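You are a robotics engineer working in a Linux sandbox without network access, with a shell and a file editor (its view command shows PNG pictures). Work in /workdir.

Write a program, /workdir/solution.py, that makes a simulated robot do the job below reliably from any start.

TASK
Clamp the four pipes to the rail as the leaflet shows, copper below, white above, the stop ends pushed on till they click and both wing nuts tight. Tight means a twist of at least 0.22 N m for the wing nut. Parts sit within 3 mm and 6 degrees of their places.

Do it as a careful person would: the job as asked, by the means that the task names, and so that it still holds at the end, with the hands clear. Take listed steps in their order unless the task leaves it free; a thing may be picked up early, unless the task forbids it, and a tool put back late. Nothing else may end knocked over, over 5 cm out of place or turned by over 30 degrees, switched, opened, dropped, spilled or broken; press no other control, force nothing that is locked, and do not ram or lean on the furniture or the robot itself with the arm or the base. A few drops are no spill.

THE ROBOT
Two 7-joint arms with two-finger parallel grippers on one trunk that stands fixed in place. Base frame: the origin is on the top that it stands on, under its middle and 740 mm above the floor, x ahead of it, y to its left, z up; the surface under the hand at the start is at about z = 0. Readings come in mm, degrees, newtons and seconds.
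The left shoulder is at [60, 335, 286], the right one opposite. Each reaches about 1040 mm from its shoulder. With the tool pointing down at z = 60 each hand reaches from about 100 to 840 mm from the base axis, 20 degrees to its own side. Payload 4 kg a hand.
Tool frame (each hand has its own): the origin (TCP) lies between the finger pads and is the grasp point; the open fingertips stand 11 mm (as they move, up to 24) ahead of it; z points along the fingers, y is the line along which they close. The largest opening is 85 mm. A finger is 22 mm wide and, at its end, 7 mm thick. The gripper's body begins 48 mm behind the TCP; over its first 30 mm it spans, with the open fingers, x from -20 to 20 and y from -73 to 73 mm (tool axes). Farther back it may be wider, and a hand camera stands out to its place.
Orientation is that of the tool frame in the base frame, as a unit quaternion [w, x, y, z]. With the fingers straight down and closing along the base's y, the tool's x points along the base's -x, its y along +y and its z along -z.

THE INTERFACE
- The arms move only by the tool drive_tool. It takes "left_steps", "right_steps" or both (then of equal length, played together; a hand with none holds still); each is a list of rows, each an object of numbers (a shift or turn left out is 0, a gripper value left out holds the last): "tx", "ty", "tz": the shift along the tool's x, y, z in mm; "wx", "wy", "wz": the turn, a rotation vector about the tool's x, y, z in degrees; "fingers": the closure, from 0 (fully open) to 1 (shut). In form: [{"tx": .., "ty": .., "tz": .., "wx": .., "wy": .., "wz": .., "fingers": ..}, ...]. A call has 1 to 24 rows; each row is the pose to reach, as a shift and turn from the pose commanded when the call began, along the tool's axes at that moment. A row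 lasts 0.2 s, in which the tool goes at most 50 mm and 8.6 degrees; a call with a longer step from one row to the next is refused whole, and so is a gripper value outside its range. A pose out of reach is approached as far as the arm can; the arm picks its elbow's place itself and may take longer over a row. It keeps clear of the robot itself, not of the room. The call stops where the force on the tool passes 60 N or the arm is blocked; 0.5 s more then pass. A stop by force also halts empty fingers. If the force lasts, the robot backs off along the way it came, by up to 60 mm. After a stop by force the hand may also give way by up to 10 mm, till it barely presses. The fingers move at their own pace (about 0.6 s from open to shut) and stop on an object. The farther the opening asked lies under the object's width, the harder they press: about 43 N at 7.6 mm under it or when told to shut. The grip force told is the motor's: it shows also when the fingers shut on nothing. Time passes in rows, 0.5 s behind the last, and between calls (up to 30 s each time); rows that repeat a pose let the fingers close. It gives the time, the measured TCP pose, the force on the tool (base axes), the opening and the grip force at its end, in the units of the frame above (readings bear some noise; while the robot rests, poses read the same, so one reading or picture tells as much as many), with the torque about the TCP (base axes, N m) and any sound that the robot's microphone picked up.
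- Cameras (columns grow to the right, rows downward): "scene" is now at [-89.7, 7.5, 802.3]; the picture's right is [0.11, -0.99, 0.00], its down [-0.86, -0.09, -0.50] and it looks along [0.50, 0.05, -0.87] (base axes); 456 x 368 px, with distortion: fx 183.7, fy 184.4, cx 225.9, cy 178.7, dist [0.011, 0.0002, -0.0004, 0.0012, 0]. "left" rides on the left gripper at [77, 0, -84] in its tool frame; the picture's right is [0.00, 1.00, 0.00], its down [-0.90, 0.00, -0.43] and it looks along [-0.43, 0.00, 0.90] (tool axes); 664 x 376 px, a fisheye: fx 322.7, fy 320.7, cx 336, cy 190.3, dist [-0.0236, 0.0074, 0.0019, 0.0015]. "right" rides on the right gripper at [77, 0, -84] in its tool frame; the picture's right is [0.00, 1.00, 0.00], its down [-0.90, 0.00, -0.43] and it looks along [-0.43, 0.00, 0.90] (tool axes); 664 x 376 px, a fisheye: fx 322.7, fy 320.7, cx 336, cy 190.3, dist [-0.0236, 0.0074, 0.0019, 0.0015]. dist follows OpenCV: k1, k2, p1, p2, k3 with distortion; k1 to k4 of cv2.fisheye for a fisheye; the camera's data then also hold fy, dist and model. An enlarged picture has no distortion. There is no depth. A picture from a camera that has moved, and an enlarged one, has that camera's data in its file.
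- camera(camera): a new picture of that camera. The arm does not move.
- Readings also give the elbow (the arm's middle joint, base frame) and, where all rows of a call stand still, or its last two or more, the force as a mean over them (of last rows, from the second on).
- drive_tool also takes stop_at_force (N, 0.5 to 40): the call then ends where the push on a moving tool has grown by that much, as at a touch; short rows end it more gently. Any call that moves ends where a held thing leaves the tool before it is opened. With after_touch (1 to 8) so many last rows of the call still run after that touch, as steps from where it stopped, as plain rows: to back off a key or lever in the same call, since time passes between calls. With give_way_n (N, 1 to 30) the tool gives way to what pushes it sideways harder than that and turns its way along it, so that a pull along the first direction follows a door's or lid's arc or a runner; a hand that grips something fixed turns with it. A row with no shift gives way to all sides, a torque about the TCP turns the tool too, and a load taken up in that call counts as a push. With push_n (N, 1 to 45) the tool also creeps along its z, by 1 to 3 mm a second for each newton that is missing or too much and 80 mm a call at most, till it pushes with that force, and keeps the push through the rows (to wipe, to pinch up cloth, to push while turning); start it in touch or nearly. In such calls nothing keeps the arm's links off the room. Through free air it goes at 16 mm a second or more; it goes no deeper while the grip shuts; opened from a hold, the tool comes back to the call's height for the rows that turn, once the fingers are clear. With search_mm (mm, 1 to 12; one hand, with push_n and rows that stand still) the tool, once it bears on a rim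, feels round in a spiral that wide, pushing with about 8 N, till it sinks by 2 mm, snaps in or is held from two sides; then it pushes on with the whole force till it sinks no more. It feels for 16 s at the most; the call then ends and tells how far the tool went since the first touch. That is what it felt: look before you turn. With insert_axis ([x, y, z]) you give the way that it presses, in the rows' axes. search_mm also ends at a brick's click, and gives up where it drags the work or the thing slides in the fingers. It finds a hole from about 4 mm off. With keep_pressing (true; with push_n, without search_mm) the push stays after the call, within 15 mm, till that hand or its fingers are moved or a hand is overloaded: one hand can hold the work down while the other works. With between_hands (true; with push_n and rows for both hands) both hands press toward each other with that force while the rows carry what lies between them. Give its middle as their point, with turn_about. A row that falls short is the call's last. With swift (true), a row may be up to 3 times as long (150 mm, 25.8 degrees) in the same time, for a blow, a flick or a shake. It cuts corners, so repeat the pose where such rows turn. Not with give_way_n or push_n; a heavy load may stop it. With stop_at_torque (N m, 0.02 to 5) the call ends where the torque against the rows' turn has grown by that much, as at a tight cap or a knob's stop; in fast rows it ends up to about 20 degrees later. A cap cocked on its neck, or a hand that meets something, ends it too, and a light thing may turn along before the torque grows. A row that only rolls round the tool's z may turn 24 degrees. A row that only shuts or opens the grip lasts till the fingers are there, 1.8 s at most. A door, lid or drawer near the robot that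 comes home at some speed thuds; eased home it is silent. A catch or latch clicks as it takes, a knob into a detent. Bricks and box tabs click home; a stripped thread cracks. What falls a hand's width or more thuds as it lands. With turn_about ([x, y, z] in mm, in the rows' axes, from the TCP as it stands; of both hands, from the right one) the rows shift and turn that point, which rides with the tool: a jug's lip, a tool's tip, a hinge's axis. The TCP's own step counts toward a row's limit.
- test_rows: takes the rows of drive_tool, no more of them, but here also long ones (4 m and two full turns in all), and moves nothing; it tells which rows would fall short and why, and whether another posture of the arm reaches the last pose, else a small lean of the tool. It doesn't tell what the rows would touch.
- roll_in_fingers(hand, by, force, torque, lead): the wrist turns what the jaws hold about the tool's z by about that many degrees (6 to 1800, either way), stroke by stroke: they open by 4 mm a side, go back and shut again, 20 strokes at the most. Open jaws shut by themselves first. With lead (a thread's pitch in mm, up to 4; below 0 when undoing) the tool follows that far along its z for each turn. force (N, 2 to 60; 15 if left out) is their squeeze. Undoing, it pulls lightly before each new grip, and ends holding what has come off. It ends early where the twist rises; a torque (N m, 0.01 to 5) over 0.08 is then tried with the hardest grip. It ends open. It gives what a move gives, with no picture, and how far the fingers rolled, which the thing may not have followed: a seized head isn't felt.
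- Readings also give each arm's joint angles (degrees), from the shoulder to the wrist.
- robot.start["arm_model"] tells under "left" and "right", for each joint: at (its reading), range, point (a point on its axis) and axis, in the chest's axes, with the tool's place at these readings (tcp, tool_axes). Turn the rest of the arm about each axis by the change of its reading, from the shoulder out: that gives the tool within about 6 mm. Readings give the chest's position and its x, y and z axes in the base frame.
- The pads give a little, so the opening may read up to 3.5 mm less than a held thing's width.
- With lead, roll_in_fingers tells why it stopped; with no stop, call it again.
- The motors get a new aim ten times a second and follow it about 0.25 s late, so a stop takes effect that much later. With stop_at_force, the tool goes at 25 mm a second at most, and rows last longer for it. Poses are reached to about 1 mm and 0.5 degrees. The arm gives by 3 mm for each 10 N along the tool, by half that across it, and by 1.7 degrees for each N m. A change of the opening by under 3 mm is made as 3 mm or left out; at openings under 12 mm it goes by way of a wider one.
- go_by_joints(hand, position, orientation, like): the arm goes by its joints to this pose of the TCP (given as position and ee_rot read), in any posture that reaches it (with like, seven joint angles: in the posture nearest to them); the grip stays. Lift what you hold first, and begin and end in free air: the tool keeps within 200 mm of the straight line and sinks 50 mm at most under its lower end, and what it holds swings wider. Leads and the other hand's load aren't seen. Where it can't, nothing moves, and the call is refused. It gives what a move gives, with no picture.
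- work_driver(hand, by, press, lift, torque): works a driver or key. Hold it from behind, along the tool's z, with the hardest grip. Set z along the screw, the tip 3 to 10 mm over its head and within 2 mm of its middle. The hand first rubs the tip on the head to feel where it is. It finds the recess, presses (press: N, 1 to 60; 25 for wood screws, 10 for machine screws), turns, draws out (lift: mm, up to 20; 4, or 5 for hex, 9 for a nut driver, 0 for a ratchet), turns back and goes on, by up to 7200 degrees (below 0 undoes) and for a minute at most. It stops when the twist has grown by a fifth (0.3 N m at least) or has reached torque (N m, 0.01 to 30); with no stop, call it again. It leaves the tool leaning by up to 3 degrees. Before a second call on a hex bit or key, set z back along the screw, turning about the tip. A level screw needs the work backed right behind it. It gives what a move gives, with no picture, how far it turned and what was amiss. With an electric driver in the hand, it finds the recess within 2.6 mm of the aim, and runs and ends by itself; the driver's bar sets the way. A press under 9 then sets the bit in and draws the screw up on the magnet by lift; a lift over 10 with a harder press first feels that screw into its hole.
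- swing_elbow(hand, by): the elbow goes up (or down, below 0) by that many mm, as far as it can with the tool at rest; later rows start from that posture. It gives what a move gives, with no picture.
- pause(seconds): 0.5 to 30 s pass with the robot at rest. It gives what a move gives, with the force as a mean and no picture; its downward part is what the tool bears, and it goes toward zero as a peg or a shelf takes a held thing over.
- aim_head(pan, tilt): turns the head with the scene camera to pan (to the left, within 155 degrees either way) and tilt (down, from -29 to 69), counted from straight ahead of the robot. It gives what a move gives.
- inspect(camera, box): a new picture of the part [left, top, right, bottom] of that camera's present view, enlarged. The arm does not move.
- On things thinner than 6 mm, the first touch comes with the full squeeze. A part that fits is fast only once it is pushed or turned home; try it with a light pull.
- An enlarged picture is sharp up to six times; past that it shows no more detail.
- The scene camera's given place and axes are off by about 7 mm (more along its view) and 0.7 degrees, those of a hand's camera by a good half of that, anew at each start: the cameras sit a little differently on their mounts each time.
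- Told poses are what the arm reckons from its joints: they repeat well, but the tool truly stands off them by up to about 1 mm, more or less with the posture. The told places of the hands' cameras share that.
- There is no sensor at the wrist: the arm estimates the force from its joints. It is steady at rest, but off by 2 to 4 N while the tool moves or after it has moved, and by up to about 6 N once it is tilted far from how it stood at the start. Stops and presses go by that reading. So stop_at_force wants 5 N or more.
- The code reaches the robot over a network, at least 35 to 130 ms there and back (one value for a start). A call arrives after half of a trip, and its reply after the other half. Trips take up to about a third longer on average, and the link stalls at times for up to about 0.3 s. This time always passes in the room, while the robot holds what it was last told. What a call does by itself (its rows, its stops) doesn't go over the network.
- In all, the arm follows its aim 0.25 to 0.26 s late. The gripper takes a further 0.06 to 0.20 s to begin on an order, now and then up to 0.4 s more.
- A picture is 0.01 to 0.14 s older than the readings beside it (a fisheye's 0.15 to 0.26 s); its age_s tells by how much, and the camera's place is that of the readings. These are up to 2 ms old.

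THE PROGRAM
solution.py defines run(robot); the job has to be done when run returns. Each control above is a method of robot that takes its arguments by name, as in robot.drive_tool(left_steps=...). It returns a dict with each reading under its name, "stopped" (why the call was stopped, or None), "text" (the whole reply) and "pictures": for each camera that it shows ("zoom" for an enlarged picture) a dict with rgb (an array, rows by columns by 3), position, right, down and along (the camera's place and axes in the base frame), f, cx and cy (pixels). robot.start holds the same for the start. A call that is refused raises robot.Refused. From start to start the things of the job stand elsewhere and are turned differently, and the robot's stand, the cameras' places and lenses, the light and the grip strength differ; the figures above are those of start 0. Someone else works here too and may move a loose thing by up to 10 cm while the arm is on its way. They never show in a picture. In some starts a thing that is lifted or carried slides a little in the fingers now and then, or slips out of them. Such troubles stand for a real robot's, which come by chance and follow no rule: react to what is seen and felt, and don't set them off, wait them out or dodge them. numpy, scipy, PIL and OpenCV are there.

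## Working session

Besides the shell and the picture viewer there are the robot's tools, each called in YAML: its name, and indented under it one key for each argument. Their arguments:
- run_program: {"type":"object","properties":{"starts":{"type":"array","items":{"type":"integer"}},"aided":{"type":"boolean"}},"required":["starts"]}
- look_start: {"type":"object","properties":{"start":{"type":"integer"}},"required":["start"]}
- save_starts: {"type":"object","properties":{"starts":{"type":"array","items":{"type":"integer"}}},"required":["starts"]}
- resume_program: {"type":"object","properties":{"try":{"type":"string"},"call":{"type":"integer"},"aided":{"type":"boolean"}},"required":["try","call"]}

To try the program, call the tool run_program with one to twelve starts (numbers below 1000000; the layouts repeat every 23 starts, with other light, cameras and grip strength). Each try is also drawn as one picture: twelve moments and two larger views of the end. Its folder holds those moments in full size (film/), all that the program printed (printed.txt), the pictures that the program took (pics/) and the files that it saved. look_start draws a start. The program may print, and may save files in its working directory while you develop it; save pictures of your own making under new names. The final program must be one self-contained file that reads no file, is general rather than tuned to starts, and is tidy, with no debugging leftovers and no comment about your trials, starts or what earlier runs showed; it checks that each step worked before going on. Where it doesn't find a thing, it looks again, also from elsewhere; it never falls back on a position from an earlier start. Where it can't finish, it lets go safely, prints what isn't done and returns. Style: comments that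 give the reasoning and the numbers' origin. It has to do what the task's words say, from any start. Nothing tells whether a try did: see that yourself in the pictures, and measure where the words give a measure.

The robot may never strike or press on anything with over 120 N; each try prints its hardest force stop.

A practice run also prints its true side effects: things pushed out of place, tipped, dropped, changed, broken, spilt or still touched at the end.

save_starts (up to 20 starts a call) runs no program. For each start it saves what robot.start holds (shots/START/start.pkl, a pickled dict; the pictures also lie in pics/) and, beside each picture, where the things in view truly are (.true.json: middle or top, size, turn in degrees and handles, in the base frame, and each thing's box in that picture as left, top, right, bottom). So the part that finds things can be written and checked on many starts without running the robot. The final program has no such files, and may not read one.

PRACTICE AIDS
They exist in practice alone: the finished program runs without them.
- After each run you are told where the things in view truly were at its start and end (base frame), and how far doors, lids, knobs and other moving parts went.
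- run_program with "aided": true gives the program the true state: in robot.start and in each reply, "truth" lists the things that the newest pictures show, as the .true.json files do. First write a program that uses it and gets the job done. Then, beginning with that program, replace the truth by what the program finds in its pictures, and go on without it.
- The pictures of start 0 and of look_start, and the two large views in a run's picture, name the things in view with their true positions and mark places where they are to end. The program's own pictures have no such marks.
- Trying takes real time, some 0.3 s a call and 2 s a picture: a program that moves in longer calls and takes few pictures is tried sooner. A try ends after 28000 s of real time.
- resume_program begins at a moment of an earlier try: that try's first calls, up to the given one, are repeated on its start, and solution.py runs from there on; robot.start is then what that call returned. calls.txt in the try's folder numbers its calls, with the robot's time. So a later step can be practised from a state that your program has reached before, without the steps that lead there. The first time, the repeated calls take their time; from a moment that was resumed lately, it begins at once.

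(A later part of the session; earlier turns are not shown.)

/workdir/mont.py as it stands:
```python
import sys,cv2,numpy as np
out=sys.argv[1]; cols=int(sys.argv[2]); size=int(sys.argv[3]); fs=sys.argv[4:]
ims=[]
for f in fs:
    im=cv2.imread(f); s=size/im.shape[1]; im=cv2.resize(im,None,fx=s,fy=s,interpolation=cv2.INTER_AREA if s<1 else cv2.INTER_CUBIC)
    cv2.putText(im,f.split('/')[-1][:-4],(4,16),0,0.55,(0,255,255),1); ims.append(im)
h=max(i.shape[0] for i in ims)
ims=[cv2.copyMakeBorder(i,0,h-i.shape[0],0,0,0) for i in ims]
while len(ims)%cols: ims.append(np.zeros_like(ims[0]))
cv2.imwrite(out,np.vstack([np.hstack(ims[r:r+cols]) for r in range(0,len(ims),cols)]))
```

run_program:
  starts: [17,21,7,4,5,8,10]

```text
start 17: the program crashed; ended at 898 s after 569 calls; force stops 0; side effects: none; picture: runs/039_start17/film.png
truly, at the start (base frame, mm): green clamp half middle [315.0, 52.0, 10.0], turned 148.0 degrees; black middle clamp middle [197.0, -88.0, 22.0], turned -180.0 degrees; green clamp half middle [151.0, -13.0, 10.0], turned 120.0 degrees; clamp cover plate middle [304.0, 223.0, 16.0], turned 140.0 degrees; green clamp half middle [477.0, 5.0, 10.0], turned -151.0 degrees; black middle clamp middle [384.0, 113.0, 22.0], turned -144.0 degrees; green clamp half middle [114.0, 146.0, 10.0], turned 111.0 degrees; clamp cover plate middle [252.0, 267.0, 16.0], turned 140.0 degrees; copper pipe length middle [596.0, -317.0, 25.0], turned 146.0 degrees; copper pipe length middle [646.0, -351.0, 25.0], turned 146.0 degrees; white pipe length middle [696.0, -384.0, 25.0], turned 146.0 degrees; white pipe length middle [746.0, -417.0, 25.0], turned 146.0 degrees; wing nut middle [618.0, -65.0, 9.0], turned -62.0 degrees; wing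 nut middle [279.0, -181.0, 9.0], turned -24.0 degrees; pipe stop end middle [678.0, -90.0, 14.0], turned 70.0 degrees; pipe stop end middle [590.0, -200.0, 14.0], turned 170.0 degrees
truly, at the end (base frame, mm): green clamp half middle [315.0, 52.0, 10.0], turned 148.0 degrees; black middle clamp middle [197.0, -88.0, 22.0], turned -180.0 degrees; green clamp half middle [151.0, -13.0, 10.0], turned 120.0 degrees; clamp cover plate middle [304.0, 223.0, 16.0], turned 140.0 degrees; green clamp half middle [477.0, 5.0, 10.0], turned -151.0 degrees; black middle clamp middle [384.0, 113.0, 22.0], turned -144.0 degrees; green clamp half middle [114.0, 146.0, 10.0], turned 111.0 degrees; clamp cover plate middle [252.0, 267.0, 16.0], turned 140.0 degrees; copper pipe length middle [596.0, -317.0, 25.0], turned 146.0 degrees; copper pipe length middle [646.0, -351.0, 25.0], turned 146.0 degrees; white pipe length middle [696.0, -384.0, 25.0], turned 146.0 degrees; white pipe length middle [746.0, -417.0, 25.0], turned 146.0 degrees; wing nut middle [579.0, -125.0, 8.0], turned 129.0 degrees; wing nut middle [292.0, -258.0, 11.0], turned -33.0 degrees; pipe stop end middle [678.0, -90.0, 14.0], turned 70.0 degrees; pipe stop end middle [590.0, -200.0, 14.0], turned 170.0 degrees
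96 [  1.     0.23   0.    -0.     0.   179.67]
[525 843s] pick left wing nut 0.28 [ 252.23 -262.06   27.18] [73.55  0.  ] 38 True
[529 850s]   short -0.08 [2.2 1.1 0.3]
[531 853s] GOT 11
[539 859s] INJECT drop wing nut [ 265.18 -244.92   53.33]
[541 861s] SETBACK injected drop of wing nut
[551 872s] examine wing nut 0.97 [-0.23 -1.77  0.   -0.    0.    0.07]
[551 872s] pick left wing nut 0.27 [ 248.41 -261.34   27.18] [-205.78    0.  ] 38 True
[555 879s]   short -0.28 [3.  0.8 2.6]
[557 882s] GOT 12
[561 890s] INJECT drop wing nut [ 265.11 -244.76   69.91]
[563 892s] SETBACK injected drop of wing nut
   !! 569 drive_tool None stopped in row 5 (left hand): the arm was blocked (arm near the other arm); the commanded pose is now the measured one
Traceback (most recent call last):
  File "solution.py", line 2316, in debug
    arm.move([at_height(arm.aim,rng.uniform(50,75))]); drop(arm,'drop')
                                                       ~~~~^^^^^^^^^^^^
  File "solution.py", line 2308, in drop
    raise Setback(f'injected {why} of {name}')
<run_path>.Setback: injected drop of wing nut

During handling of the above exception, another exception occurred:

Traceback (most recent call last):
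  File "solution.py", line 2277, in run
    if "debug" in globals(): return debug(robot)
                                    ~~~~~^^^^^^^
  File "solution.py", line 2318, in debug
    log('SETBACK',e); job.regroup(); job.recover(NUT)
                      ~~~~~~~~~~~^^
  File "solution.py", line 2158, in regroup
    self.look_about(arm, spot)
    ~~~~~~~~~~~~~~~^^^^^^^^^^^
  File "solution.py", line 1690, in look_about
    self.go_to_any(arm, lookouts)
    ~~~~~~~~~~~~~~^^^^^^^^^^^^^^^
  File "solution.py", line 1602, in go_to_any
    return self.travel(arm, goal)
           ~~~~~~~~~~~^^^^^^^^^^^
  File "solution.py", line 1596, in travel
    arm.move(self.route(arm, goal, then, opening), opening)
    ~~~~~~~~^^^^^^^^^^^^^^^^^^^^^^^^^^^^^^^^^^^^^^^^^^^^^^^
  File "solution.py", line 1101, in move
    raise Setback(f"the {self.side} arm didn't arrive: {reply['stopped'] or 'out of reach'}")
<run_path>.Setback: the left arm didn't arrive: stopped in row 5 (left hand): the arm was blocked (arm near the other arm); the commanded pose is now the measured one

start 21: the program crashed; ended at 203 s after 107 calls; force stops 0; side effects: none; picture: runs/039_start21/film.png
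truly, at the start (base frame, mm): green clamp half middle [587.0, -90.0, 10.0], turned -143.0 degrees; black middle clamp middle [442.0, 116.0, 22.0], turned 35.0 degrees; green clamp half middle [134.0, 70.0, 10.0], turned 122.0 degrees; clamp cover plate middle [264.0, 167.0, 16.0], turned 106.0 degrees; green clamp half middle [223.0, 315.0, 10.0], turned -47.0 degrees; black middle clamp middle [214.0, 43.0, 22.0], turned 139.0 degrees; green clamp half middle [71.0, 171.0, 10.0], turned 134.0 degrees; clamp cover plate middle [245.0, 233.0, 16.0], turned 106.0 degrees; copper pipe length middle [619.0, -226.0, 25.0], turned 135.0 degrees; copper pipe length middle [661.0, -268.0, 25.0], turned 135.0 degrees; white pipe length middle [704.0, -311.0, 25.0], turned 135.0 degrees; white pipe length middle [746.0, -354.0, 25.0], turned 135.0 degrees; wing nut middle [406.0, 44.0, 9.0], turned -19.0 degrees; wing nut middle [301.0, 10.0, 9.0], turned -95.0 degrees; pipe stop end middle [539.0, 0.0, 14.0], turned -70.0 degrees; pipe stop end middle [364.0, 82.0, 14.0], turned 136.0 degrees
truly, at the end (base frame, mm): green clamp half middle [587.0, -90.0, 10.0], turned -143.0 degrees; black middle clamp middle [442.0, 116.0, 22.0], turned 35.0 degrees; green clamp half middle [134.0, 70.0, 10.0], turned 122.0 degrees; clamp cover plate middle [264.0, 167.0, 16.0], turned 106.0 degrees; green clamp half middle [223.0, 315.0, 10.0], turned -47.0 degrees; black middle clamp middle [214.0, 43.0, 22.0], turned 139.0 degrees; green clamp half middle [71.0, 171.0, 10.0], turned 134.0 degrees; clamp cover plate middle [245.0, 233.0, 16.0], turned 106.0 degrees; copper pipe length middle [619.0, -226.0, 25.0], turned 135.0 degrees; copper pipe length middle [661.0, -268.0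, 25.0], turned 135.0 degrees; white pipe length middle [704.0, -311.0, 25.0], turned 135.0 degrees; white pipe length middle [746.0, -354.0, 25.0], turned 135.0 degrees; wing nut middle [406.0, 44.0, 9.0], turned -19.0 degrees; wing nut middle [301.0, 10.0, 9.0], turned -95.0 degrees; pipe stop end middle [539.0, 0.0, 14.0], turned -70.0 degrees; pipe stop end middle [364.0, 82.0, 14.0], turned 136.0 degrees
[86 148s] MODE nut
[86 148s] cal [ 2.73 -1.14  1.31  0.31 -0.27  0.22] [418.23 -78.12  -0.33   0.     0.   135.06]
[86 148s] cal [ 3.74  0.17 -0.28  0.64  0.14  0.57] [417.47 -77.15   0.03   0.     0.   134.97]
[98 178s] examine wing nut 0.9 [-0.03  0.04  1.37  2.4  14.53 -9.18]
[107 202s] examine wing nut 0.94 [ 1.79 -1.9   0.52 89.8  -3.51 -2.5 ]
Traceback (most recent call last):
  File "solution.py", line 2277, in run
    if "debug" in globals(): return debug(robot)
                                    ~~~~~^^^^^^^
  File "solution.py", line 2313, in debug
    plan=job.fetch(NUT,STEPS[17][1],job.arms); arm=plan.arm; log('GOT',n)
  File "solution.py", line 1773, in fetch
    raise Hopeless(f"no {kind.name} is in sight and within reach")
<run_path>.Hopeless: no wing nut is in sight and within reach

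start 7: the program ran to its end; ended at 3231 s after 2306 calls; force stops 0; side effects: ps nut0 on the floor; ps nut1 on the floor; picture: runs/039_start7/film.png
truly, at the start (base frame, mm): green clamp half middle [310.0, -248.0, 10.0], turned -161.0 degrees; black middle clamp middle [240.0, -35.0, 22.0], turned 81.0 degrees; green clamp half middle [121.0, -2.0, 10.0], turned 157.0 degrees; clamp cover plate middle [262.0, 182.0, 16.0], turned 166.0 degrees; green clamp half middle [329.0, 96.0, 10.0], turned -68.0 degrees; black middle clamp middle [-26.0, 102.0, 22.0], turned -34.0 degrees; green clamp half middle [93.0, 83.0, 10.0], turned 126.0 degrees; clamp cover plate middle [196.0, 199.0, 16.0], turned 166.0 degrees; copper pipe length middle [629.0, -273.0, 25.0], turned 137.0 degrees; copper pipe length middle [672.0, -314.0, 25.0], turned 137.0 degrees; white pipe length middle [716.0, -355.0, 25.0], turned 137.0 degrees; white pipe length middle [759.0, -397.0, 25.0], turned 137.0 degrees; wing nut middle [463.0, -69.0, 9.0], turned -63.0 degrees; wing nut middle [180.0, -124.0, 9.0], turned -86.0 degrees; pipe stop end middle [485.0, -322.0, 14.0], turned -37.0 degrees; pipe stop end middle [568.0, -219.0, 14.0], turned -84.0 degrees
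truly, at the end (base frame, mm): green clamp half middle [310.0, -248.0, 10.0], turned -161.0 degrees; black middle clamp middle [240.0, -35.0, 22.0], turned 81.0 degrees; green clamp half middle [121.0, -2.0, 10.0], turned 157.0 degrees; clamp cover plate middle [262.0, 182.0, 16.0], turned 166.0 degrees; green clamp half middle [329.0, 96.0, 10.0], turned -68.0 degrees; black middle clamp middle [-26.0, 102.0, 22.0], turned -34.0 degrees; green clamp half middle [93.0, 83.0, 10.0], turned 126.0 degrees; clamp cover plate middle [196.0, 199.0, 16.0], turned 166.0 degrees; copper pipe length middle [629.0, -273.0, 25.0], turned 137.0 degrees; copper pipe length middle [672.0, -314.0, 25.0], turned 137.0 degrees; white pipe length middle [716.0, -355.0, 25.0], turned 137.0 degrees; white pipe length middle [759.0, -397.0, 25.0], turned 137.0 degrees; pipe stop end middle [485.0, -322.0, 14.0], turned -37.0 degrees; pipe stop end middle [568.0, -219.0, 14.0], turned -84.0 degrees; pipe stop end middle [500.0, 19.0, 14.0], turned 41.0 degrees; pipe stop end middle [445.0, 113.0, 14.0], turned -93.0 degrees
84s] pick right wing nut 20.75 [471.45 -65.13  25.43] [-152.77   30.  ] 62 False
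[402 701s]   short 0.67 [0.9 0.2 1.2]
[404 704s] set down 5.28 [615.   -70.     8.81] [-90.    29.67]
[407 710s] in hand wing nut 0.94 [ 0.42 -0.22 -0.48 -0.    1.05  0.  ] 42
[409 716s]   short 0.61 [1.4 1.1 1.2]
[414 721s] examine wing nut 0.95 [-4.14 -0.04  0.25 -0.    0.2  17.79]
[414 721s] pick right wing nut 8.28 [610.87 -74.25  22.98] [-269.79    0.  ] 62 False
[419 733s]   short -0.27 [-0.2 -0.8  0.3]
[421 736s] set down 1.76 [615.  -70.    8.3] [-240.  -60.]
[425 741s] in hand wing nut 0.94 [-0.42 -0.25  0.67  0.   -0.78  0.  ] 41
[427 746s]   short -0.14 [1.1 0.4 1.6]
[433 754s] examine wing nut 0.93 [  2.24   5.33  -0.     0.03  -0.01 178.65]
[433 754s] pick right wing nut 0.28 [612.62 -64.74  27.18] [-134.18    0.  ] 38 True
[437 761s]   short -0.79 [1.4 0.  0.5]
[439 764s] GOT 5
[442 768s] INJECT drop wing nut [615.15 -70.05  56.08]
[444 771s] SETBACK injected drop of wing nut
[462 798s] stray wing nut []
[555 990s] stray wing nut []
[558 992s] examine wing nut 0.96 [  0.34  -0.26  -0.    -0.    -0.   178.63]
[558 992s] pick right wing nut 0.27 [623.78 -93.31  27.18] [-248.22    0.  ] 38 True
[563 1005s]   short -0.18 [-0.3  0.6  0.9]
[565 1008s] GOT 6
[569 1016s] INJECT drop wing nut [615.21 -70.11  69.73]
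   !! 571 drive_tool thud, thud, thud None
[571 1018s] SETBACK injected drop of wing nut
   !! 572 drive_tool thud None
[590 1046s] stray wing nut []
[676 1210s] stray wing nut []
[686 1228s] stray wing nut []
[773 1392s] stray wing nut []
[783 1409s] stray wing nut []
[876 1572s] stray wing nut []
[884 1591s] examine wing nut 0.19 [  -6.16   12.24    3.86   -2.45   81.7  -156.95]
[902 1638s] stray wing nut []
[1001 1754s] stray wing nut []
[1019 1778s] stray wing nut []
[1118 1894s] stray wing nut []
[1136 1920s] stray wing nut []
[1233 2022s] stray wing nut []
[1251 2048s] stray wing nut []
[1349 2150s] stray wing nut []
[1367 2174s] stray wing nut []
[1470 2295s] stray wing nut []
[1487 2317s] stray wing nut []
[1591 2440s] stray wing nut []
[1608 2462s] stray wing nut []
[1712 2585s] stray wing nut []
[1729 2607s] stray wing nut []
[1828 2711s] stray wing nut []
[1846 2736s] stray wing nut []
[1943 2839s] stray wing nut []
[1960 2861s] stray wing nut []
[2057 2963s] stray wing nut []
[2074 2986s] stray wing nut []
[2172 3092s] stray wing nut []
[2185 3098s] SETBACK no wing nut could be got ready
[2201 3122s] stray wing nut []
[2306 3230s] stray wing nut []

start 4: the program ran to its end; ended at 1990 s after 1171 calls; force stops 0; side effects: none; picture: runs/039_start4/film.png
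truly, at the start (base frame, mm): green clamp half middle [251.0, 354.0, 10.0], turned -68.0 degrees; black middle clamp middle [243.0, -5.0, 22.0], turned 122.0 degrees; green clamp half middle [102.0, 87.0, 10.0], turned 154.0 degrees; clamp cover plate middle [301.0, 143.0, 16.0], turned 107.0 degrees; green clamp half middle [480.0, 72.0, 10.0], turned -43.0 degrees; black middle clamp middle [129.0, -19.0, 22.0], turned -58.0 degrees; green clamp half middle [86.0, 173.0, 10.0], turned 121.0 degrees; clamp cover plate middle [281.0, 208.0, 16.0], turned 107.0 degrees; copper pipe length middle [687.0, -178.0, 25.0], turned 110.0 degrees; copper pipe length middle [707.0, -235.0, 25.0], turned 110.0 degrees; white pipe length middle [727.0, -291.0, 25.0], turned 110.0 degrees; white pipe length middle [747.0, -348.0, 25.0], turned 110.0 degrees; wing nut middle [551.0, -158.0, 9.0], turned 89.0 degrees; wing nut middle [490.0, 172.0, 9.0], turned -107.0 degrees; pipe stop end middle [585.0, 62.0, 14.0], turned 43.0 degrees; pipe stop end middle [347.0, -194.0, 14.0], turned 116.0 degrees
truly, at the end (base frame, mm): green clamp half middle [358.0, -17.0, 32.0], turned -45.0 degrees; black middle clamp middle [357.0, -17.0, 64.0], turned 135.0 degrees; green clamp half middle [102.0, 87.0, 10.0], turned 154.0 degrees; clamp cover plate middle [301.0, 143.0, 16.0], turned 107.0 degrees; green clamp half middle [478.0, -138.0, 32.0], turned 135.0 degrees; black middle clamp middle [478.0, -138.0, 64.0], turned -45.0 degrees; green clamp half middle [86.0, 173.0, 10.0], turned 121.0 degrees; clamp cover plate middle [281.0, 208.0, 16.0], turned 107.0 degrees; copper pipe length middle [434.0, -59.0, 42.0], turned 45.0 degrees; copper pipe length middle [400.0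, -95.0, 42.0], turned 45.0 degrees; white pipe length middle [435.0, -59.0, 86.0], turned 45.0 degrees; white pipe length middle [399.0, -94.0, 86.0], turned 45.0 degrees; wing nut middle [528.0, -160.0, 11.0], turned 64.0 degrees; wing nut middle [490.0, 172.0, 9.0], turned -107.0 degrees; pipe stop end middle [306.0, -1.0, 41.0], turned 48.0 degrees; pipe stop end middle [342.0, 34.0, 86.0], turned 42.0 degrees
nd stop end 0.84 [-0.74 -0.05  0.9  -0.   -0.07 -0.  ] 29
[821 1403s]   mouth [0. 0.] 1.95 [-1.6  2.4  1.9]
[823 1407s]   push -178.69 1.55 3.53 [-1.81  0.07  0.2   0.06 -0.15 -0.  ] [ 1.13  0.14 -0.06 -0.05  0.15  0.15] None None
[824 1408s]   push -178.12 4.03 6.01 [-2.8  -0.13  0.2  -0.02 -0.36  0.11] [ 1.72 -0.07 -0.45 -0.42  0.17  0.03] None None
[825 1409s]   push -177.41 6.37 7.99 [-2.44 -0.55  0.1   0.11 -0.04  0.11] [ 2.48  0.21 -1.16  0.15  0.32  0.24] None None
[826 1410s]   push -172.04 5.37 8.62 [-0.18 -0.39  0.2   0.04  0.11  0.  ] [ 0.97 -0.5  -0.74  0.13  0.32 -0.01] None None
[827 1411s]   push -171.33 9.4 10.18 [-3.08 -0.18 -0.2   0.06 -0.15 -0.  ] [ 1.29 -0.14  0.02 -0.09  0.04  0.16] None None
[828 1412s]   push -170.77 12.37 12.72 [-2.66 -0.11 -0.1   0.12 -0.3  -0.  ] [ 1.99  0.21 -0.59 -0.04  0.15  0.26] None None
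[829 1413s]   push -170.06 16.62 16.19 [-2.59 -0.1   0.   -0.09 -0.21 -0.  ] [ 2.7   0.63 -0.59 -0.04  0.15  0.26] None None
[830 1414s]   push -169.63 19.09 19.51 [-2.8  -0.17  0.1  -0.02 -0.36 -0.  ] [ 3.47  0.28 -0.7   0.1   0.21  0.14] None None
[831 1414s]   push -166.95 20.0 22.55 [-1.31 -0.01  0.4   0.06 -0.15 -0.  ] [ 3.43  0.14 -0.99  0.13  0.32 -0.01] None None
   !! 832 drive_tool snap None
[832 1416s]   push -163.48 24.39 25.73 [-1.88 -0.01  0.3   0.02 -0.26  0.11] [ 2.17 -0.21 -0.31  0.08  0.21 -0.11] snap None
[845 1434s] review stop end 0.81 0.99 [ 0.37 -0.68 -0.    0.   -0.    0.06]
[845 1434s] review white pipe 0.66 0.89 [ 0.01 -0.67 -0.    0.   -0.    0.03]
SAVED 11 call 845 cpu 334 wall 1782
[867 1459s] stray stop end [((0.22), (0.07)), ((0.21), (0.03)), ((0.21), (-0.18)), ((0.2), (0.03)), ((0.2), (0.01))]
[948 1614s] stray stop end []
[986 1634s] stray stop end [((0.76), (-0.27)), ((0.74), (-0.12)), ((0.53), (-0.06)), ((0.53), (-0.19)), ((0.51), (-0.26))]
[1068 1810s] stray stop end []
[1090 1835s] stray stop end [((0.5), (-0.28)), ((0.49), (-0.29)), ((0.48), (-0.29)), ((0.48), (-0.32)), ((0.44), (-0.36))]
[1171 1990s] stray stop end []
Traceback (most recent call last):
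  File "solution.py", line 2333, in debug
    try: job.fit(kind,goal)
         ~~~~~~~^^^^^^^^^^^
  File "solution.py", line 2168, in fit
    plan = self.fetch(kind, goal, [self.pusher] if kind is STOP_END else self.arms)
  File "solution.py", line 1773, in fetch
    raise Hopeless(f"no {kind.name} is in sight and within reach")
<run_path>.Hopeless: no stop end is in sight and within reach
SETBACK no stop end is in sight and within reach

start 5: the program ran to its end; ended at 2251 s after 1138 calls; force stops 0; side effects: none; picture: runs/039_start5/film.png
truly, at the start (base frame, mm): green clamp half middle [522.0, 95.0, 10.0], turned -42.0 degrees; black middle clamp middle [356.0, 82.0, 22.0], turned -47.0 degrees; green clamp half middle [162.0, 35.0, 10.0], turned 94.0 degrees; clamp cover plate middle [243.0, 219.0, 16.0], turned 112.0 degrees; green clamp half middle [296.0, 142.0, 10.0], turned 112.0 degrees; black middle clamp middle [372.0, 270.0, 22.0], turned -171.0 degrees; green clamp half middle [62.0, 120.0, 10.0], turned 154.0 degrees; clamp cover plate middle [218.0, 283.0, 16.0], turned 112.0 degrees; copper pipe length middle [675.0, -241.0, 25.0], turned 154.0 degrees; copper pipe length middle [729.0, -268.0, 25.0], turned 154.0 degrees; white pipe length middle [783.0, -295.0, 25.0], turned 154.0 degrees; white pipe length middle [837.0, -321.0, 25.0], turned 154.0 degrees; wing nut middle [606.0, -24.0, 9.0], turned 163.0 degrees; wing nut middle [335.0, -35.0, 9.0], turned 29.0 degrees; pipe stop end middle [491.0, -12.0, 14.0], turned 73.0 degrees; pipe stop end middle [267.0, -99.0, 14.0], turned 11.0 degrees
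truly, at the end (base frame, mm): green clamp half middle [513.0, -172.0, 32.0], turned -45.0 degrees; black middle clamp middle [356.0, 82.0, 22.0], turned -47.0 degrees; green clamp half middle [162.0, 35.0, 10.0], turned 94.0 degrees; clamp cover plate middle [243.0, 219.0, 16.0], turned 112.0 degrees; green clamp half middle [393.0, -53.0, 32.0], turned -45.0 degrees; black middle clamp middle [372.0, 270.0, 22.0], turned -171.0 degrees; green clamp half middle [62.0, 120.0, 10.0], turned 154.0 degrees; clamp cover plate middle [218.0, 283.0, 16.0], turned 112.0 degrees; copper pipe length middle [471.0, -95.0, 42.0], turned 45.0 degrees; copper pipe length middle [435.0, -130.0, 42.0], turned 45.0 degrees; white pipe length middle [784.0, -295.0, 25.0], turned 154.0 degrees; white pipe length middle [837.0, -322.0, 25.0], turned 154.0 degrees; wing nut middle [606.0, -24.0, 9.0], turned 163.0 degrees; wing nut middle [514.0, 101.0, 11.0], turned -167.0 degrees; pipe stop end middle [515.0, 74.0, 14.0], turned 4.0 degrees; pipe stop end middle [333.0, -20.0, 15.0], turned 1.0 degrees
view stop end 0.3 0.23 [-23.46  -0.88  -0.    -0.    -0.    -0.02]
[608 1116s] review copper pipe 0.89 0.74 [ 0.07 -0.46  0.    0.   -0.   -0.04]
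[617 1131s] stray stop end [((0.83), (0.1)), ((0.82), (0.05)), ((0.49), (0.04)), ((0.48), (0.03)), ((0.45), (0.1))]
[705 1326s] stray stop end [((0.74), (-0.29)), ((0.71), (-0.31)), ((0.71), (-0.32)), ((0.7), (-0.34)), ((0.7), (-0.34))]
[715 1361s] stray stop end [((0.4), (0.63)), ((0.31), (0.62)), ((0.27), (0.7)), ((0.27), (0.69)), ((0.26), (0.68))]
[801 1541s] stray stop end [((0.37), (0.2)), ((0.35), (0.2)), ((0.33), (0.19)), ((0.3), (0.19)), ((0.27), (0.2))]
[804 1555s] examine stop end 1.0 [  -0.     -0.39   -0.73    0.   -159.01   84.35]
[804 1555s] pick right stop end 6.77 [537.76  20.21  25.3 ] [-46.83 -45.  ] 50 False
[808 1562s]   short -0.3 [-0.1 -2.1  0.3]
[810 1565s] set down 5.89 [545.  35.  15.] [-240.   45.]
[814 1575s] in hand stop end 0.99 [ 0.05 -0.24  0.82 -0.   -0.73 -0.  ] 30
[816 1580s]   short 0.07 [ 0.6 -0.9  0.4]
[824 1593s] examine stop end 0.9 [ 0.49 -2.66  0.    0.    0.    0.  ]
[824 1593s] pick left stop end 2.98 [547.06  36.76  27.93] [-240.    0.] 50 True
[828 1600s]   short -0.23 [-0.2  0.3  1.1]
[830 1602s] INJECT lift stop end [546.83  36.86  57.47]
Setback: injected lift of stop end.
[832 1605s] SETBACK injected lift of stop end
[842 1617s] review stop end 0.37 0.21 [-23.27  -1.07  -0.     0.     0.    -0.04]
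[842 1617s] review copper pipe 0.91 0.79 [-0.03 -0.5   0.   -0.   -0.   -0.05]
[853 1636s] stray stop end [((0.48), (0.14)), ((0.47), (0.2)), ((0.47), (0.15)), ((0.47), (0.14)), ((0.46), (0.17))]
[934 1794s] stray stop end [((0.48), (0.22)), ((0.41), (0.31)), ((0.41), (0.28)), ((0.41), (0.25)), ((0.39), (0.26))]
[944 1830s] stray stop end []
[1035 2028s] stray stop end [((0.43), (0.05)), ((0.42), (0.16)), ((0.41), (0.19)), ((0.39), (0.21)), ((0.38), (0.2))]
[1045 2059s] stray stop end []
[1138 2251s] stray stop end [((0.39), (0.18)), ((0.37), (0.18)), ((0.36), (0.12)), ((0.35), (0.17)), ((0.33), (0.2))]
Traceback (most recent call last):
  File "solution.py", line 2333, in debug
    try: job.fit(kind,goal)
         ~~~~~~~^^^^^^^^^^^
  File "solution.py", line 2168, in fit
    plan = self.fetch(kind, goal, [self.pusher] if kind is STOP_END else self.arms)
  File "solution.py", line 1773, in fetch
    raise Hopeless(f"no {kind.name} is in sight and within reach")
<run_path>.Hopeless: no stop end is in sight and within reach
SETBACK no stop end is in sight and within reach

start 8: the program ran to its end; ended at 2282 s after 1493 calls; force stops 0; side effects: ps nut0 on the floor; picture: runs/039_start8/film.png
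truly, at the start (base frame, mm): green clamp half middle [187.0, 349.0, 10.0], turned -64.0 degrees; black middle clamp middle [374.0, -298.0, 22.0], turned 157.0 degrees; green clamp half middle [181.0, -82.0, 10.0], turned 147.0 degrees; clamp cover plate middle [307.0, 149.0, 16.0], turned 112.0 degrees; green clamp half middle [116.0, 204.0, 10.0], turned -47.0 degrees; black middle clamp middle [320.0, 15.0, 22.0], turned -83.0 degrees; green clamp half middle [161.0, 9.0, 10.0], turned 121.0 degrees; clamp cover plate middle [282.0, 212.0, 16.0], turned 112.0 degrees; copper pipe length middle [685.0, -233.0, 25.0], turned 110.0 degrees; copper pipe length middle [706.0, -289.0, 25.0], turned 110.0 degrees; white pipe length middle [727.0, -345.0, 25.0], turned 110.0 degrees; white pipe length middle [748.0, -402.0, 25.0], turned 110.0 degrees; wing nut middle [541.0, -23.0, 9.0], turned 84.0 degrees; wing nut middle [500.0, -117.0, 9.0], turned -65.0 degrees; pipe stop end middle [566.0, -174.0, 14.0], turned -49.0 degrees; pipe stop end middle [513.0, -252.0, 14.0], turned -143.0 degrees
truly, at the end (base frame, mm): green clamp half middle [357.0, -88.0, 32.0], turned 135.0 degrees; black middle clamp middle [357.0, -88.0, 64.0], turned 135.0 degrees; green clamp half middle [477.0, -209.0, 96.0], turned 135.0 degrees; clamp cover plate middle [478.0, -208.0, 108.0], turned 135.0 degrees; green clamp half middle [478.0, -208.0, 32.0], turned -45.0 degrees; black middle clamp middle [478.0, -209.0, 64.0], turned -45.0 degrees; green clamp half middle [357.0, -88.0, 96.0], turned 135.0 degrees; clamp cover plate middle [357.0, -89.0, 108.0], turned -45.0 degrees; copper pipe length middle [435.0, -130.0, 42.0], turned 45.0 degrees; copper pipe length middle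 [400.0, -166.0, 42.0], turned 45.0 degrees; white pipe length middle [400.0, -166.0, 86.0], turned 45.0 degrees; white pipe length middle [435.0, -130.0, 86.0], turned 45.0 degrees; wing nut middle [500.0, -117.0, 9.0], turned -65.0 degrees; pipe stop end middle [306.0, -73.0, 86.0], turned -134.0 degrees; pipe stop end middle [341.0, -37.0, 86.0], turned -135.0 degrees; pipe stop end middle [306.0, -73.0, 42.0], turned -135.0 degrees
1649s] examine cover 1.0 [ 1.76 -0.42 -0.    0.   -0.    0.23]
[989 1649s] pick right cover 2.64 [311.32 223.96  32.93] [22.15  0.  ] 50 True
[994 1662s]   short 0.38 [0.1 1.1 2.6]
[1001 1674s] in hand cover 1.0 [ 0.73 -1.19  1.06 -0.   -0.28  0.  ] 30
[1003 1678s]   entry [0. 0.] 0.18 [-0.3  0.7  1.7]
[1004 1680s]   seat -1.03 [0.2 0.3 2.2]
[1009 1684s] review cover 0.69 0.99 [ 0.54  0.56 -0.24 -0.12  0.05  0.07]
SAVED 16 call 1009 cpu 361 wall 2097
[1012 1688s] examine wing nut 0.97 [ 1.67  0.2  -0.19  0.44 -3.7   6.81]
[1012 1688s] pick right wing nut 7.28 [548.42 -22.71  25.02] [-185.56   15.  ] 62 False
[1016 1695s]   short 0.38 [-0.3  2.3  1.8]
[1018 1698s] set down 2.64 [510.   35.    8.3] [-240.  -60.]
[1020 1703s] INJECT transit wing nut [518.43  23.7  134.24]
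   !! 1021 drive_tool thud None
Setback: injected transit of wing nut.
[1022 1705s] SETBACK injected transit of wing nut
[1033 1717s] review wing nut 0.21 0.75 [-0.44  0.31  0.3   0.   -0.    6.18]
[1042 1730s] stray wing nut [((0.5), (0.2)), ((0.49), (0.22)), ((0.49), (0.22)), ((0.49), (0.21)), ((0.49), (0.16))]
[1053 1768s] examine wing nut 0.86 [ 3.55  1.45 -1.09  2.37 -6.09 -1.35]
[1053 1768s] pick right wing nut 8.27 [500.53 117.1   22.68] [-241.73    0.  ] 62 False
[1057 1776s]   short -0.08 [0.8 1.3 3.3]
   !! 1058 drive_tool thud stopped in row 1 (right hand): the held thing left the tool; the commanded pose is now the measured one
   !! 1059 drive_tool thud, thud None
Setback: the right hand closed to 0 mm instead of 42.
[1059 1778s] SETBACK the right hand closed to 0 mm instead of 42
[1069 1790s] review wing nut 0.21 0.76 [-0.96 -0.99  8.44 -0.   -0.   -2.87]
[1078 1803s] stray wing nut []
[1161 1948s] stray wing nut []
[1175 1977s] examine wing nut 0.32 [-18.74 -24.02   3.88 -44.69 -82.25  64.52]
[1187 2013s] examine wing nut 0.32 [  7.62   5.18   7.43 -16.48 131.24 -41.36]
[1202 2047s] stray wing nut []
[1346 2155s] examine wing nut 0.87 [  5.75   0.08   2.86  -0.66 -32.11   2.04]
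[1356 2186s] stray wing nut []
Traceback (most recent call last):
  File "solution.py", line 2333, in debug
    try: job.fit(kind,goal)
         ~~~~~~~^^^^^^^^^^^
  File "solution.py", line 2168, in fit
    plan = self.fetch(kind, goal, [self.pusher] if kind is STOP_END else self.arms)
  File "solution.py", line 1773, in fetch
    raise Hopeless(f"no {kind.name} is in sight and within reach")
<run_path>.Hopeless: no wing nut is in sight and within reach
SETBACK no wing nut is in sight and within reach

start 10: the program ran to its end; ended at 1662 s after 952 calls; force stops 0; side effects: none; picture: runs/039_start10/film.png
truly, at the start (base frame, mm): green clamp half middle [318.0, 81.0, 10.0], turned -180.0 degrees; black middle clamp middle [-8.0, 188.0, 22.0], turned 93.0 degrees; green clamp half middle [158.0, -89.0, 10.0], turned 143.0 degrees; clamp cover plate middle [218.0, 146.0, 16.0], turned 133.0 degrees; green clamp half middle [137.0, -26.0, 10.0], turned -54.0 degrees; black middle clamp middle [413.0, 157.0, 22.0], turned 56.0 degrees; green clamp half middle [94.0, 92.0, 10.0], turned 148.0 degrees; clamp cover plate middle [172.0, 196.0, 16.0], turned 133.0 degrees; copper pipe length middle [616.0, -340.0, 25.0], turned 155.0 degrees; copper pipe length middle [670.0, -366.0, 25.0], turned 155.0 degrees; white pipe length middle [724.0, -391.0, 25.0], turned 155.0 degrees; white pipe length middle [779.0, -417.0, 25.0], turned 155.0 degrees; wing nut middle [266.0, -112.0, 9.0], turned -20.0 degrees; wing nut middle [473.0, 13.0, 9.0], turned -116.0 degrees; pipe stop end middle [557.0, -81.0, 14.0], turned 7.0 degrees; pipe stop end middle [600.0, -129.0, 14.0], turned 16.0 degrees
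truly, at the end (base frame, mm): green clamp half middle [477.0, -208.0, 32.0], turned 135.0 degrees; black middle clamp middle [357.0, -88.0, 64.0], turned 135.0 degrees; green clamp half middle [158.0, -89.0, 10.0], turned 143.0 degrees; clamp cover plate middle [218.0, 146.0, 16.0], turned 133.0 degrees; green clamp half middle [358.0, -88.0, 32.0], turned -45.0 degrees; black middle clamp middle [478.0, -208.0, 64.0], turned 135.0 degrees; green clamp half middle [94.0, 92.0, 10.0], turned 148.0 degrees; clamp cover plate middle [172.0, 196.0, 16.0], turned 133.0 degrees; copper pipe length middle [435.0, -131.0, 42.0], turned 45.0 degrees; copper pipe length middle [400.0, -166.0, 42.0], turned 45.0 degrees; white pipe length middle [435.0, -130.0, 86.0], turned 45.0 degrees; white pipe length middle [400.0, -166.0, 86.0], turned 45.0 degrees; wing nut middle [304.0, 245.0, 9.0], turned 27.0 degrees; wing nut middle [478.0, 15.0, 9.0], turned -110.0 degrees; pipe stop end middle [342.0, -37.0, 42.0], turned -135.0 degrees; pipe stop end middle [307.0, -73.0, 41.0], turned 44.0 degrees
] None None
[860 1464s]   push -173.59 8.98 10.46 [-2.66  0.14  0.02  0.13 -0.3   0.26] [ 1.37 -0.   -0.39  0.11 -0.04 -0.01] None None
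[861 1466s]   push -172.82 12.66 13.72 [-2.52 -0.07 -0.08  0.15  0.06 -0.36] [ 2.03 -0.29 -0.78  0.08  0.22 -0.05] None None
[862 1467s]   push -172.53 15.48 17.25 [-3.15 -0.21  0.23 -0.09 -0.21  0.  ] [ 2.55  0.28 -1.16  0.15  0.32  0.2 ] None None
[863 1468s]   push -171.19 19.3 19.66 [-1.66 -0.28  0.12  0.02 -0.26  0.  ] [ 3.62  0.13 -0.7   0.26  0.02  0.09] None None
[864 1469s]   push -168.57 20.86 23.26 [-1.66 -0.06  0.31  0.04 -0.51  0.04] [ 3.28 -0.29 -1.05 -0.02  0.26  0.  ] None None
   !! 865 drive_tool snap None
[865 1470s]   push -165.46 22.7 25.24 [-2.16  0.08  0.42 -0.   -0.   -0.11] [ 2.02 -0.43 -0.88 -0.02  0.26 -0.04] snap None
[877 1487s] review stop end 0.82 1.0 [ 0.34 -0.48 -0.    0.    0.    0.27]
[877 1487s] review white pipe 0.72 0.89 [-0.39 -0.36 -0.   -0.   -0.   -0.02]
SAVED 11 call 877 cpu 245 wall 1749
[880 1491s] examine stop end 0.59 [  2.97  -0.44  -0.     0.    -0.   173.11]
[892 1513s] stray stop end [((0.57), (0.8)), ((0.57), (0.79)), ((0.56), (0.8)), ((0.51), (0.8)), ((0.5), (0.73))]
[902 1536s] stray stop end [((0.62), (0.74)), ((0.57), (0.78)), ((0.53), (0.74)), ((0.52), (0.77)), ((0.52), (0.76))]
[902 1536s] pick right stop end 1.9 [454.01  30.95  33.42] [-34.08  15.  ] 50 False
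[906 1556s]   short -0.02 [2.6 0.8 0.7]
[908 1558s] INJECT lift stop end [453.78  31.02  53.83]
Setback: injected lift of stop end.
[910 1560s] SETBACK injected lift of stop end
[920 1573s] review stop end 0.29 0.94 [-29.15  -0.44  -0.     0.     0.     0.06]
[920 1573s] review white pipe 0.8 0.91 [ 0.2  -0.38  0.    0.    0.   -0.09]
[929 1592s] stray stop end [((0.56), (0.86)), ((0.56), (0.84)), ((0.56), (0.84)), ((0.56), (0.83)), ((0.56), (0.82))]
[942 1642s] examine stop end 0.86 [  1.     1.19   0.25 -47.84  80.48 -47.84]
[952 1662s] stray stop end [((0.74), (0.71)), ((0.74), (0.71)), ((0.74), (0.7)), ((0.73), (0.72)), ((0.54), (0.69))]
Traceback (most recent call last):
  File "solution.py", line 2333, in debug
    try: job.fit(kind,goal)
         ~~~~~~~^^^^^^^^^^^
  File "solution.py", line 2168, in fit
    plan = self.fetch(kind, goal, [self.pusher] if kind is STOP_END else self.arms)
  File "solution.py", line 1773, in fetch
    raise Hopeless(f"no {kind.name} is in sight and within reach")
<run_path>.Hopeless: no stop end is in sight and within reach
SETBACK no stop end is in sight and within reach
```

```bash
cd /workdir
cat > show.sh <<'EOF'
#!/bin/sh
# show.sh run from_call to_call
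grep -v -e stroke -e '  push' -e '^\[[0-9]* [0-9]*s\]      ' -e '^Setback' -e '  short' -e '~~' /workdir/runs/$1/printed.txt | sed 's/np.float32//g;s/np.float64//g;s/((/(/g;s/))/)/g;s/  */ /g' | awk -v a=$2 -v b=$3 '/^\[/{n=substr($1,2)+0} n>=a && n<=b' | cut -c1-${4:-125}
EOF
chmod +x show.sh; for s in 4 5 10; do echo == $s; ./show.sh 039_start$s 0 5000 | grep -e INJECT -e SETBACK -e SAVED -e '!!' -e stray | grep -v "SETBACK injected\|snap" | cut -c1-80 | awk '{printf "%s; ", $0} END{print ""}' | sed 's/ cpu [0-9]* wall [0-9]*//g' | cut -c1-2300; done
```

```text
== 4
SAVED 0 call 105; SAVED 1 call 131; [141 271s] INJECT lift green clamp half [264.77 360.39 69.63]; SAVED 2 call 173; [203 376s] INJECT lift wing nut [ 546.87 -165.36 49.51]; [224 403s] INJECT lift copper pipe [ 687.23 -178.07 78.04]; SAVED 3 call 255; SAVED 4 call 274; [283 496s] INJECT lift stop end [ 352.76 -202.86 57.03]; [304 523s] stray stop end [(0.76), (0.78), (0.76), (0.78), (0.76), (0.77), (0.76; [334 592s] INJECT lift stop end [470.44 62.71 57.62]; SAVED 5 call 405; [415 722s] INJECT lift stop end [589.66 52.31 64.83]; [448 757s] stray stop end [(0.78), (-0.24), (0.77), (-0.24), (0.76), (-0.23), (0; [460 797s] INJECT lift stop end [657.14 -50.02 58. ]; [493 833s] stray stop end [(0.19), (-0.05), (0.18), (0.05), (0.17), (0.03), (0.1; [577 1002s] stray stop end [(0.38), (-0.35), (0.37), (-0.39), (0.36), (-0.26), (; SAVED 6 call 658; SAVED 7 call 679; SAVED 8 call 701; [725 1257s] INJECT lift white pipe [ 742.16 -286.68 65.92]; SAVED 9 call 757; [766 1322s] INJECT lift white pipe [ 744.7 -349.33 64.65]; SAVED 10 call 797; SAVED 11 call 845; [867 1459s] stray stop end [(0.22), (0.07), (0.21), (0.03), (0.21), (-0.18), (0.; [948 1614s] stray stop end []; [986 1634s] stray stop end [(0.76), (-0.27), (0.74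), (-0.12), (0.53), (-0.06), (; [1068 1810s] stray stop end []; [1090 1835s] stray stop end [(0.5), (-0.28), (0.49), (-0.29), (0.48), (-0.29), (; [1171 1990s] stray stop end []; SETBACK no stop end is in sight and within reach; 
== 5
SAVED 0 call 91; SAVED 1 call 111; SAVED 2 call 134; [143 256s] SETBACK the right hand closed to 0 mm instead of 42; SAVED 3 call 192; SAVED 4 call 212; [241 432s] INJECT lift stop end [439.46 174.7 45.64]; [264 466s] INJECT lift stop end [493.52 -1.27 63.75]; [285 491s] stray stop end [(0.5), (0.13), (0.5), (0.07), (0.49), (0.12), (0.49),; [365 651s] stray stop end [(0.43), (0.32), (0.43), (0.31), (0.36), (0.37), (0.34; [393 718s] INJECT lift stop end [ 162.54 -175.28 48.31]; [418 755s] stray stop end [(0.63), (0.22), (0.53), (0.18), (0.51), (0.18), (0.5); [427 777s] INJECT lift stop end [ 192.23 -130.03 61.24]; [449 807s] stray stop end [(0.48), (0.24), (0.48), (0.21), (0.48), (0.16), (0.47; SAVED 5 call 546; [556 1015s] INJECT lift stop end [258.05 -90.74 63.38]; [577 1042s] stray stop end [(0.77), (0.05), (0.58), (0.66), (0.57), (0.64), (0.5; [596 1104s] INJECT lift stop end [ 149.49 -191.6 52.68]; [617 1131s] stray stop end [(0.83), (0.1), (0.82), (0.05), (0.49), (0.04), (0.48; [705 1326s] stray stop end [(0.74), (-0.29), (0.71), (-0.31), (0.71), (-0.32), (; [715 1361s] stray stop end [(0.4), (0.63), (0.31), (0.62), (0.27), (0.7), (0.27); [801 1541s] stray stop end [(0.37), (0.2), (0.35), (0.2), (0.33), (0.19), (0.3),; [830 1602s] INJECT lift stop end [546.83 36.86 57.47]; [853 1636s] stray stop end [(0.48), (0.14), (0.47), (0.2), (0.47), (0.15), (0.47; [934 1794s] stray stop end [(0.48), (0.22), (0.41), (0.31), (0.41), (0.28), (0.4; [944 1830s] stray stop end []; [1035 2028s] stray stop end [(0.43), (0.05), (0.42), (0.16), (0.41), (0.19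), (0.; [1045 2059s] stray stop end []; [1138 2251s] stray stop end [(0.39), (0.18), (0.37), (0.18), (0.36), (0.12), (0.; SETBACK no stop end is in sight and within reach; 
== 10
SAVED 0 call 94; SAVED 1 call 114; SAVED 2 call 134; SAVED 3 call 187; SAVED 4 call 207; [236 425s] INJECT lift stop end [578.97 -35.11 56.45]; [258 457s] INJECT lift stop end [ 288.55 -206.64 48.61]; [297 513s] INJECT lift stop end [ 196.34 -201.02 67.2 ]; [337 575s] INJECT lift stop end [545.42 -68.44 58.78]; [358 602s] stray stop end [(0.46), (-0.13), (0.46), (-0.18), (0.44), (-0.07), (0; [439 759s] stray stop end [(0.41), (0.11), (0.38), (0.28), (0.38), (0.27), (0.35; [456 808s] INJECT lift stop end [ 192.84 -199.71 70.44]; [479 838s] stray stop end []; SAVED 5 call 546; SAVED 6 call 616; SAVED 7 call 636; [647 1119s] INJECT transit black clamp [180.77 52.66 173.33];  !! 648 drive_tool thud None; [668 1144s] stray black clamp [(0.94), (0.8), (0.94), (0.8), (0.94), (0.8), (0.9; [676 1182s] INJECT lift black clamp [231.43 75.54 53.37]; [697 1207s] INJECT lift black clamp [232.72 76.97 71.43]; SAVED 8 call 729; SAVED 9 call 748; [757 1299s] INJECT lift white pipe [ 776.73 -420.19 59.09]; SAVED 10 call 788; [800 1367s] INJECT lift stop end [405.18 69.79 67.97]; SAVED 11 call 877; [892 1513s] stray stop end [(0.57), (0.8), (0.57), (0.79), (0.56), (0.8), (0.51); [902 1536s] stray stop end [(0.62), (0.74), (0.57), (0.78), (0.53), (0.74), (0.5; [908 1558s] INJECT lift stop end [453.78 31.02 53.83]; [929 1592s] stray stop end [(0.56), (0.86), (0.56), (0.84), (0.56), (0.84), (0.5; [952 1662s] stray stop end [(0.74), (0.71), (0.74), (0.71), (0.74), (0.7), (0.73; SETBACK no stop end is in sight and within reach; 
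```

```bash
cd /workdir/runs && ls 039_start4/film | tail -3; python ../mont.py ../o.png 3 520 039_start4/sight_0990.jpg $(ls 039_start4/sight_09[34]*.jpg | tail -2) $(ls 039_start5/sight_11*.jpg | tail -3) $(ls 039_start10/sight_09[45]*.jpg | tail -3) 2>&1 | tail -1; ls 039_start4/sight*jpg | xargs -n1 basename | tr '\n' ' '
```

```text
09_1396s.png
10_1634s.png
11_1990s.png
AttributeError: 'NoneType' object has no attribute 'shape'
sight_0298.jpg sight_0301.jpg sight_0304.jpg sight_0430.jpg sight_0444.jpg sight_0448.jpg sight_0475.jpg sight_0489.jpg sight_0493.jpg sight_0571.jpg sight_0574.jpg sight_0577.jpg sight_0848.jpg sight_0863.jpg sight_0867.jpg sight_0942.jpg sight_0945.jpg sight_0948.jpg sight_0952.jpg sight_0966.jpg sight_1062.jpg sight_1065.jpg sight_1068.jpg sight_1072.jpg sight_1086.jpg sight_1090.jpg sight_1165.jpg sight_1168.jpg sight_1171.jpg 
```

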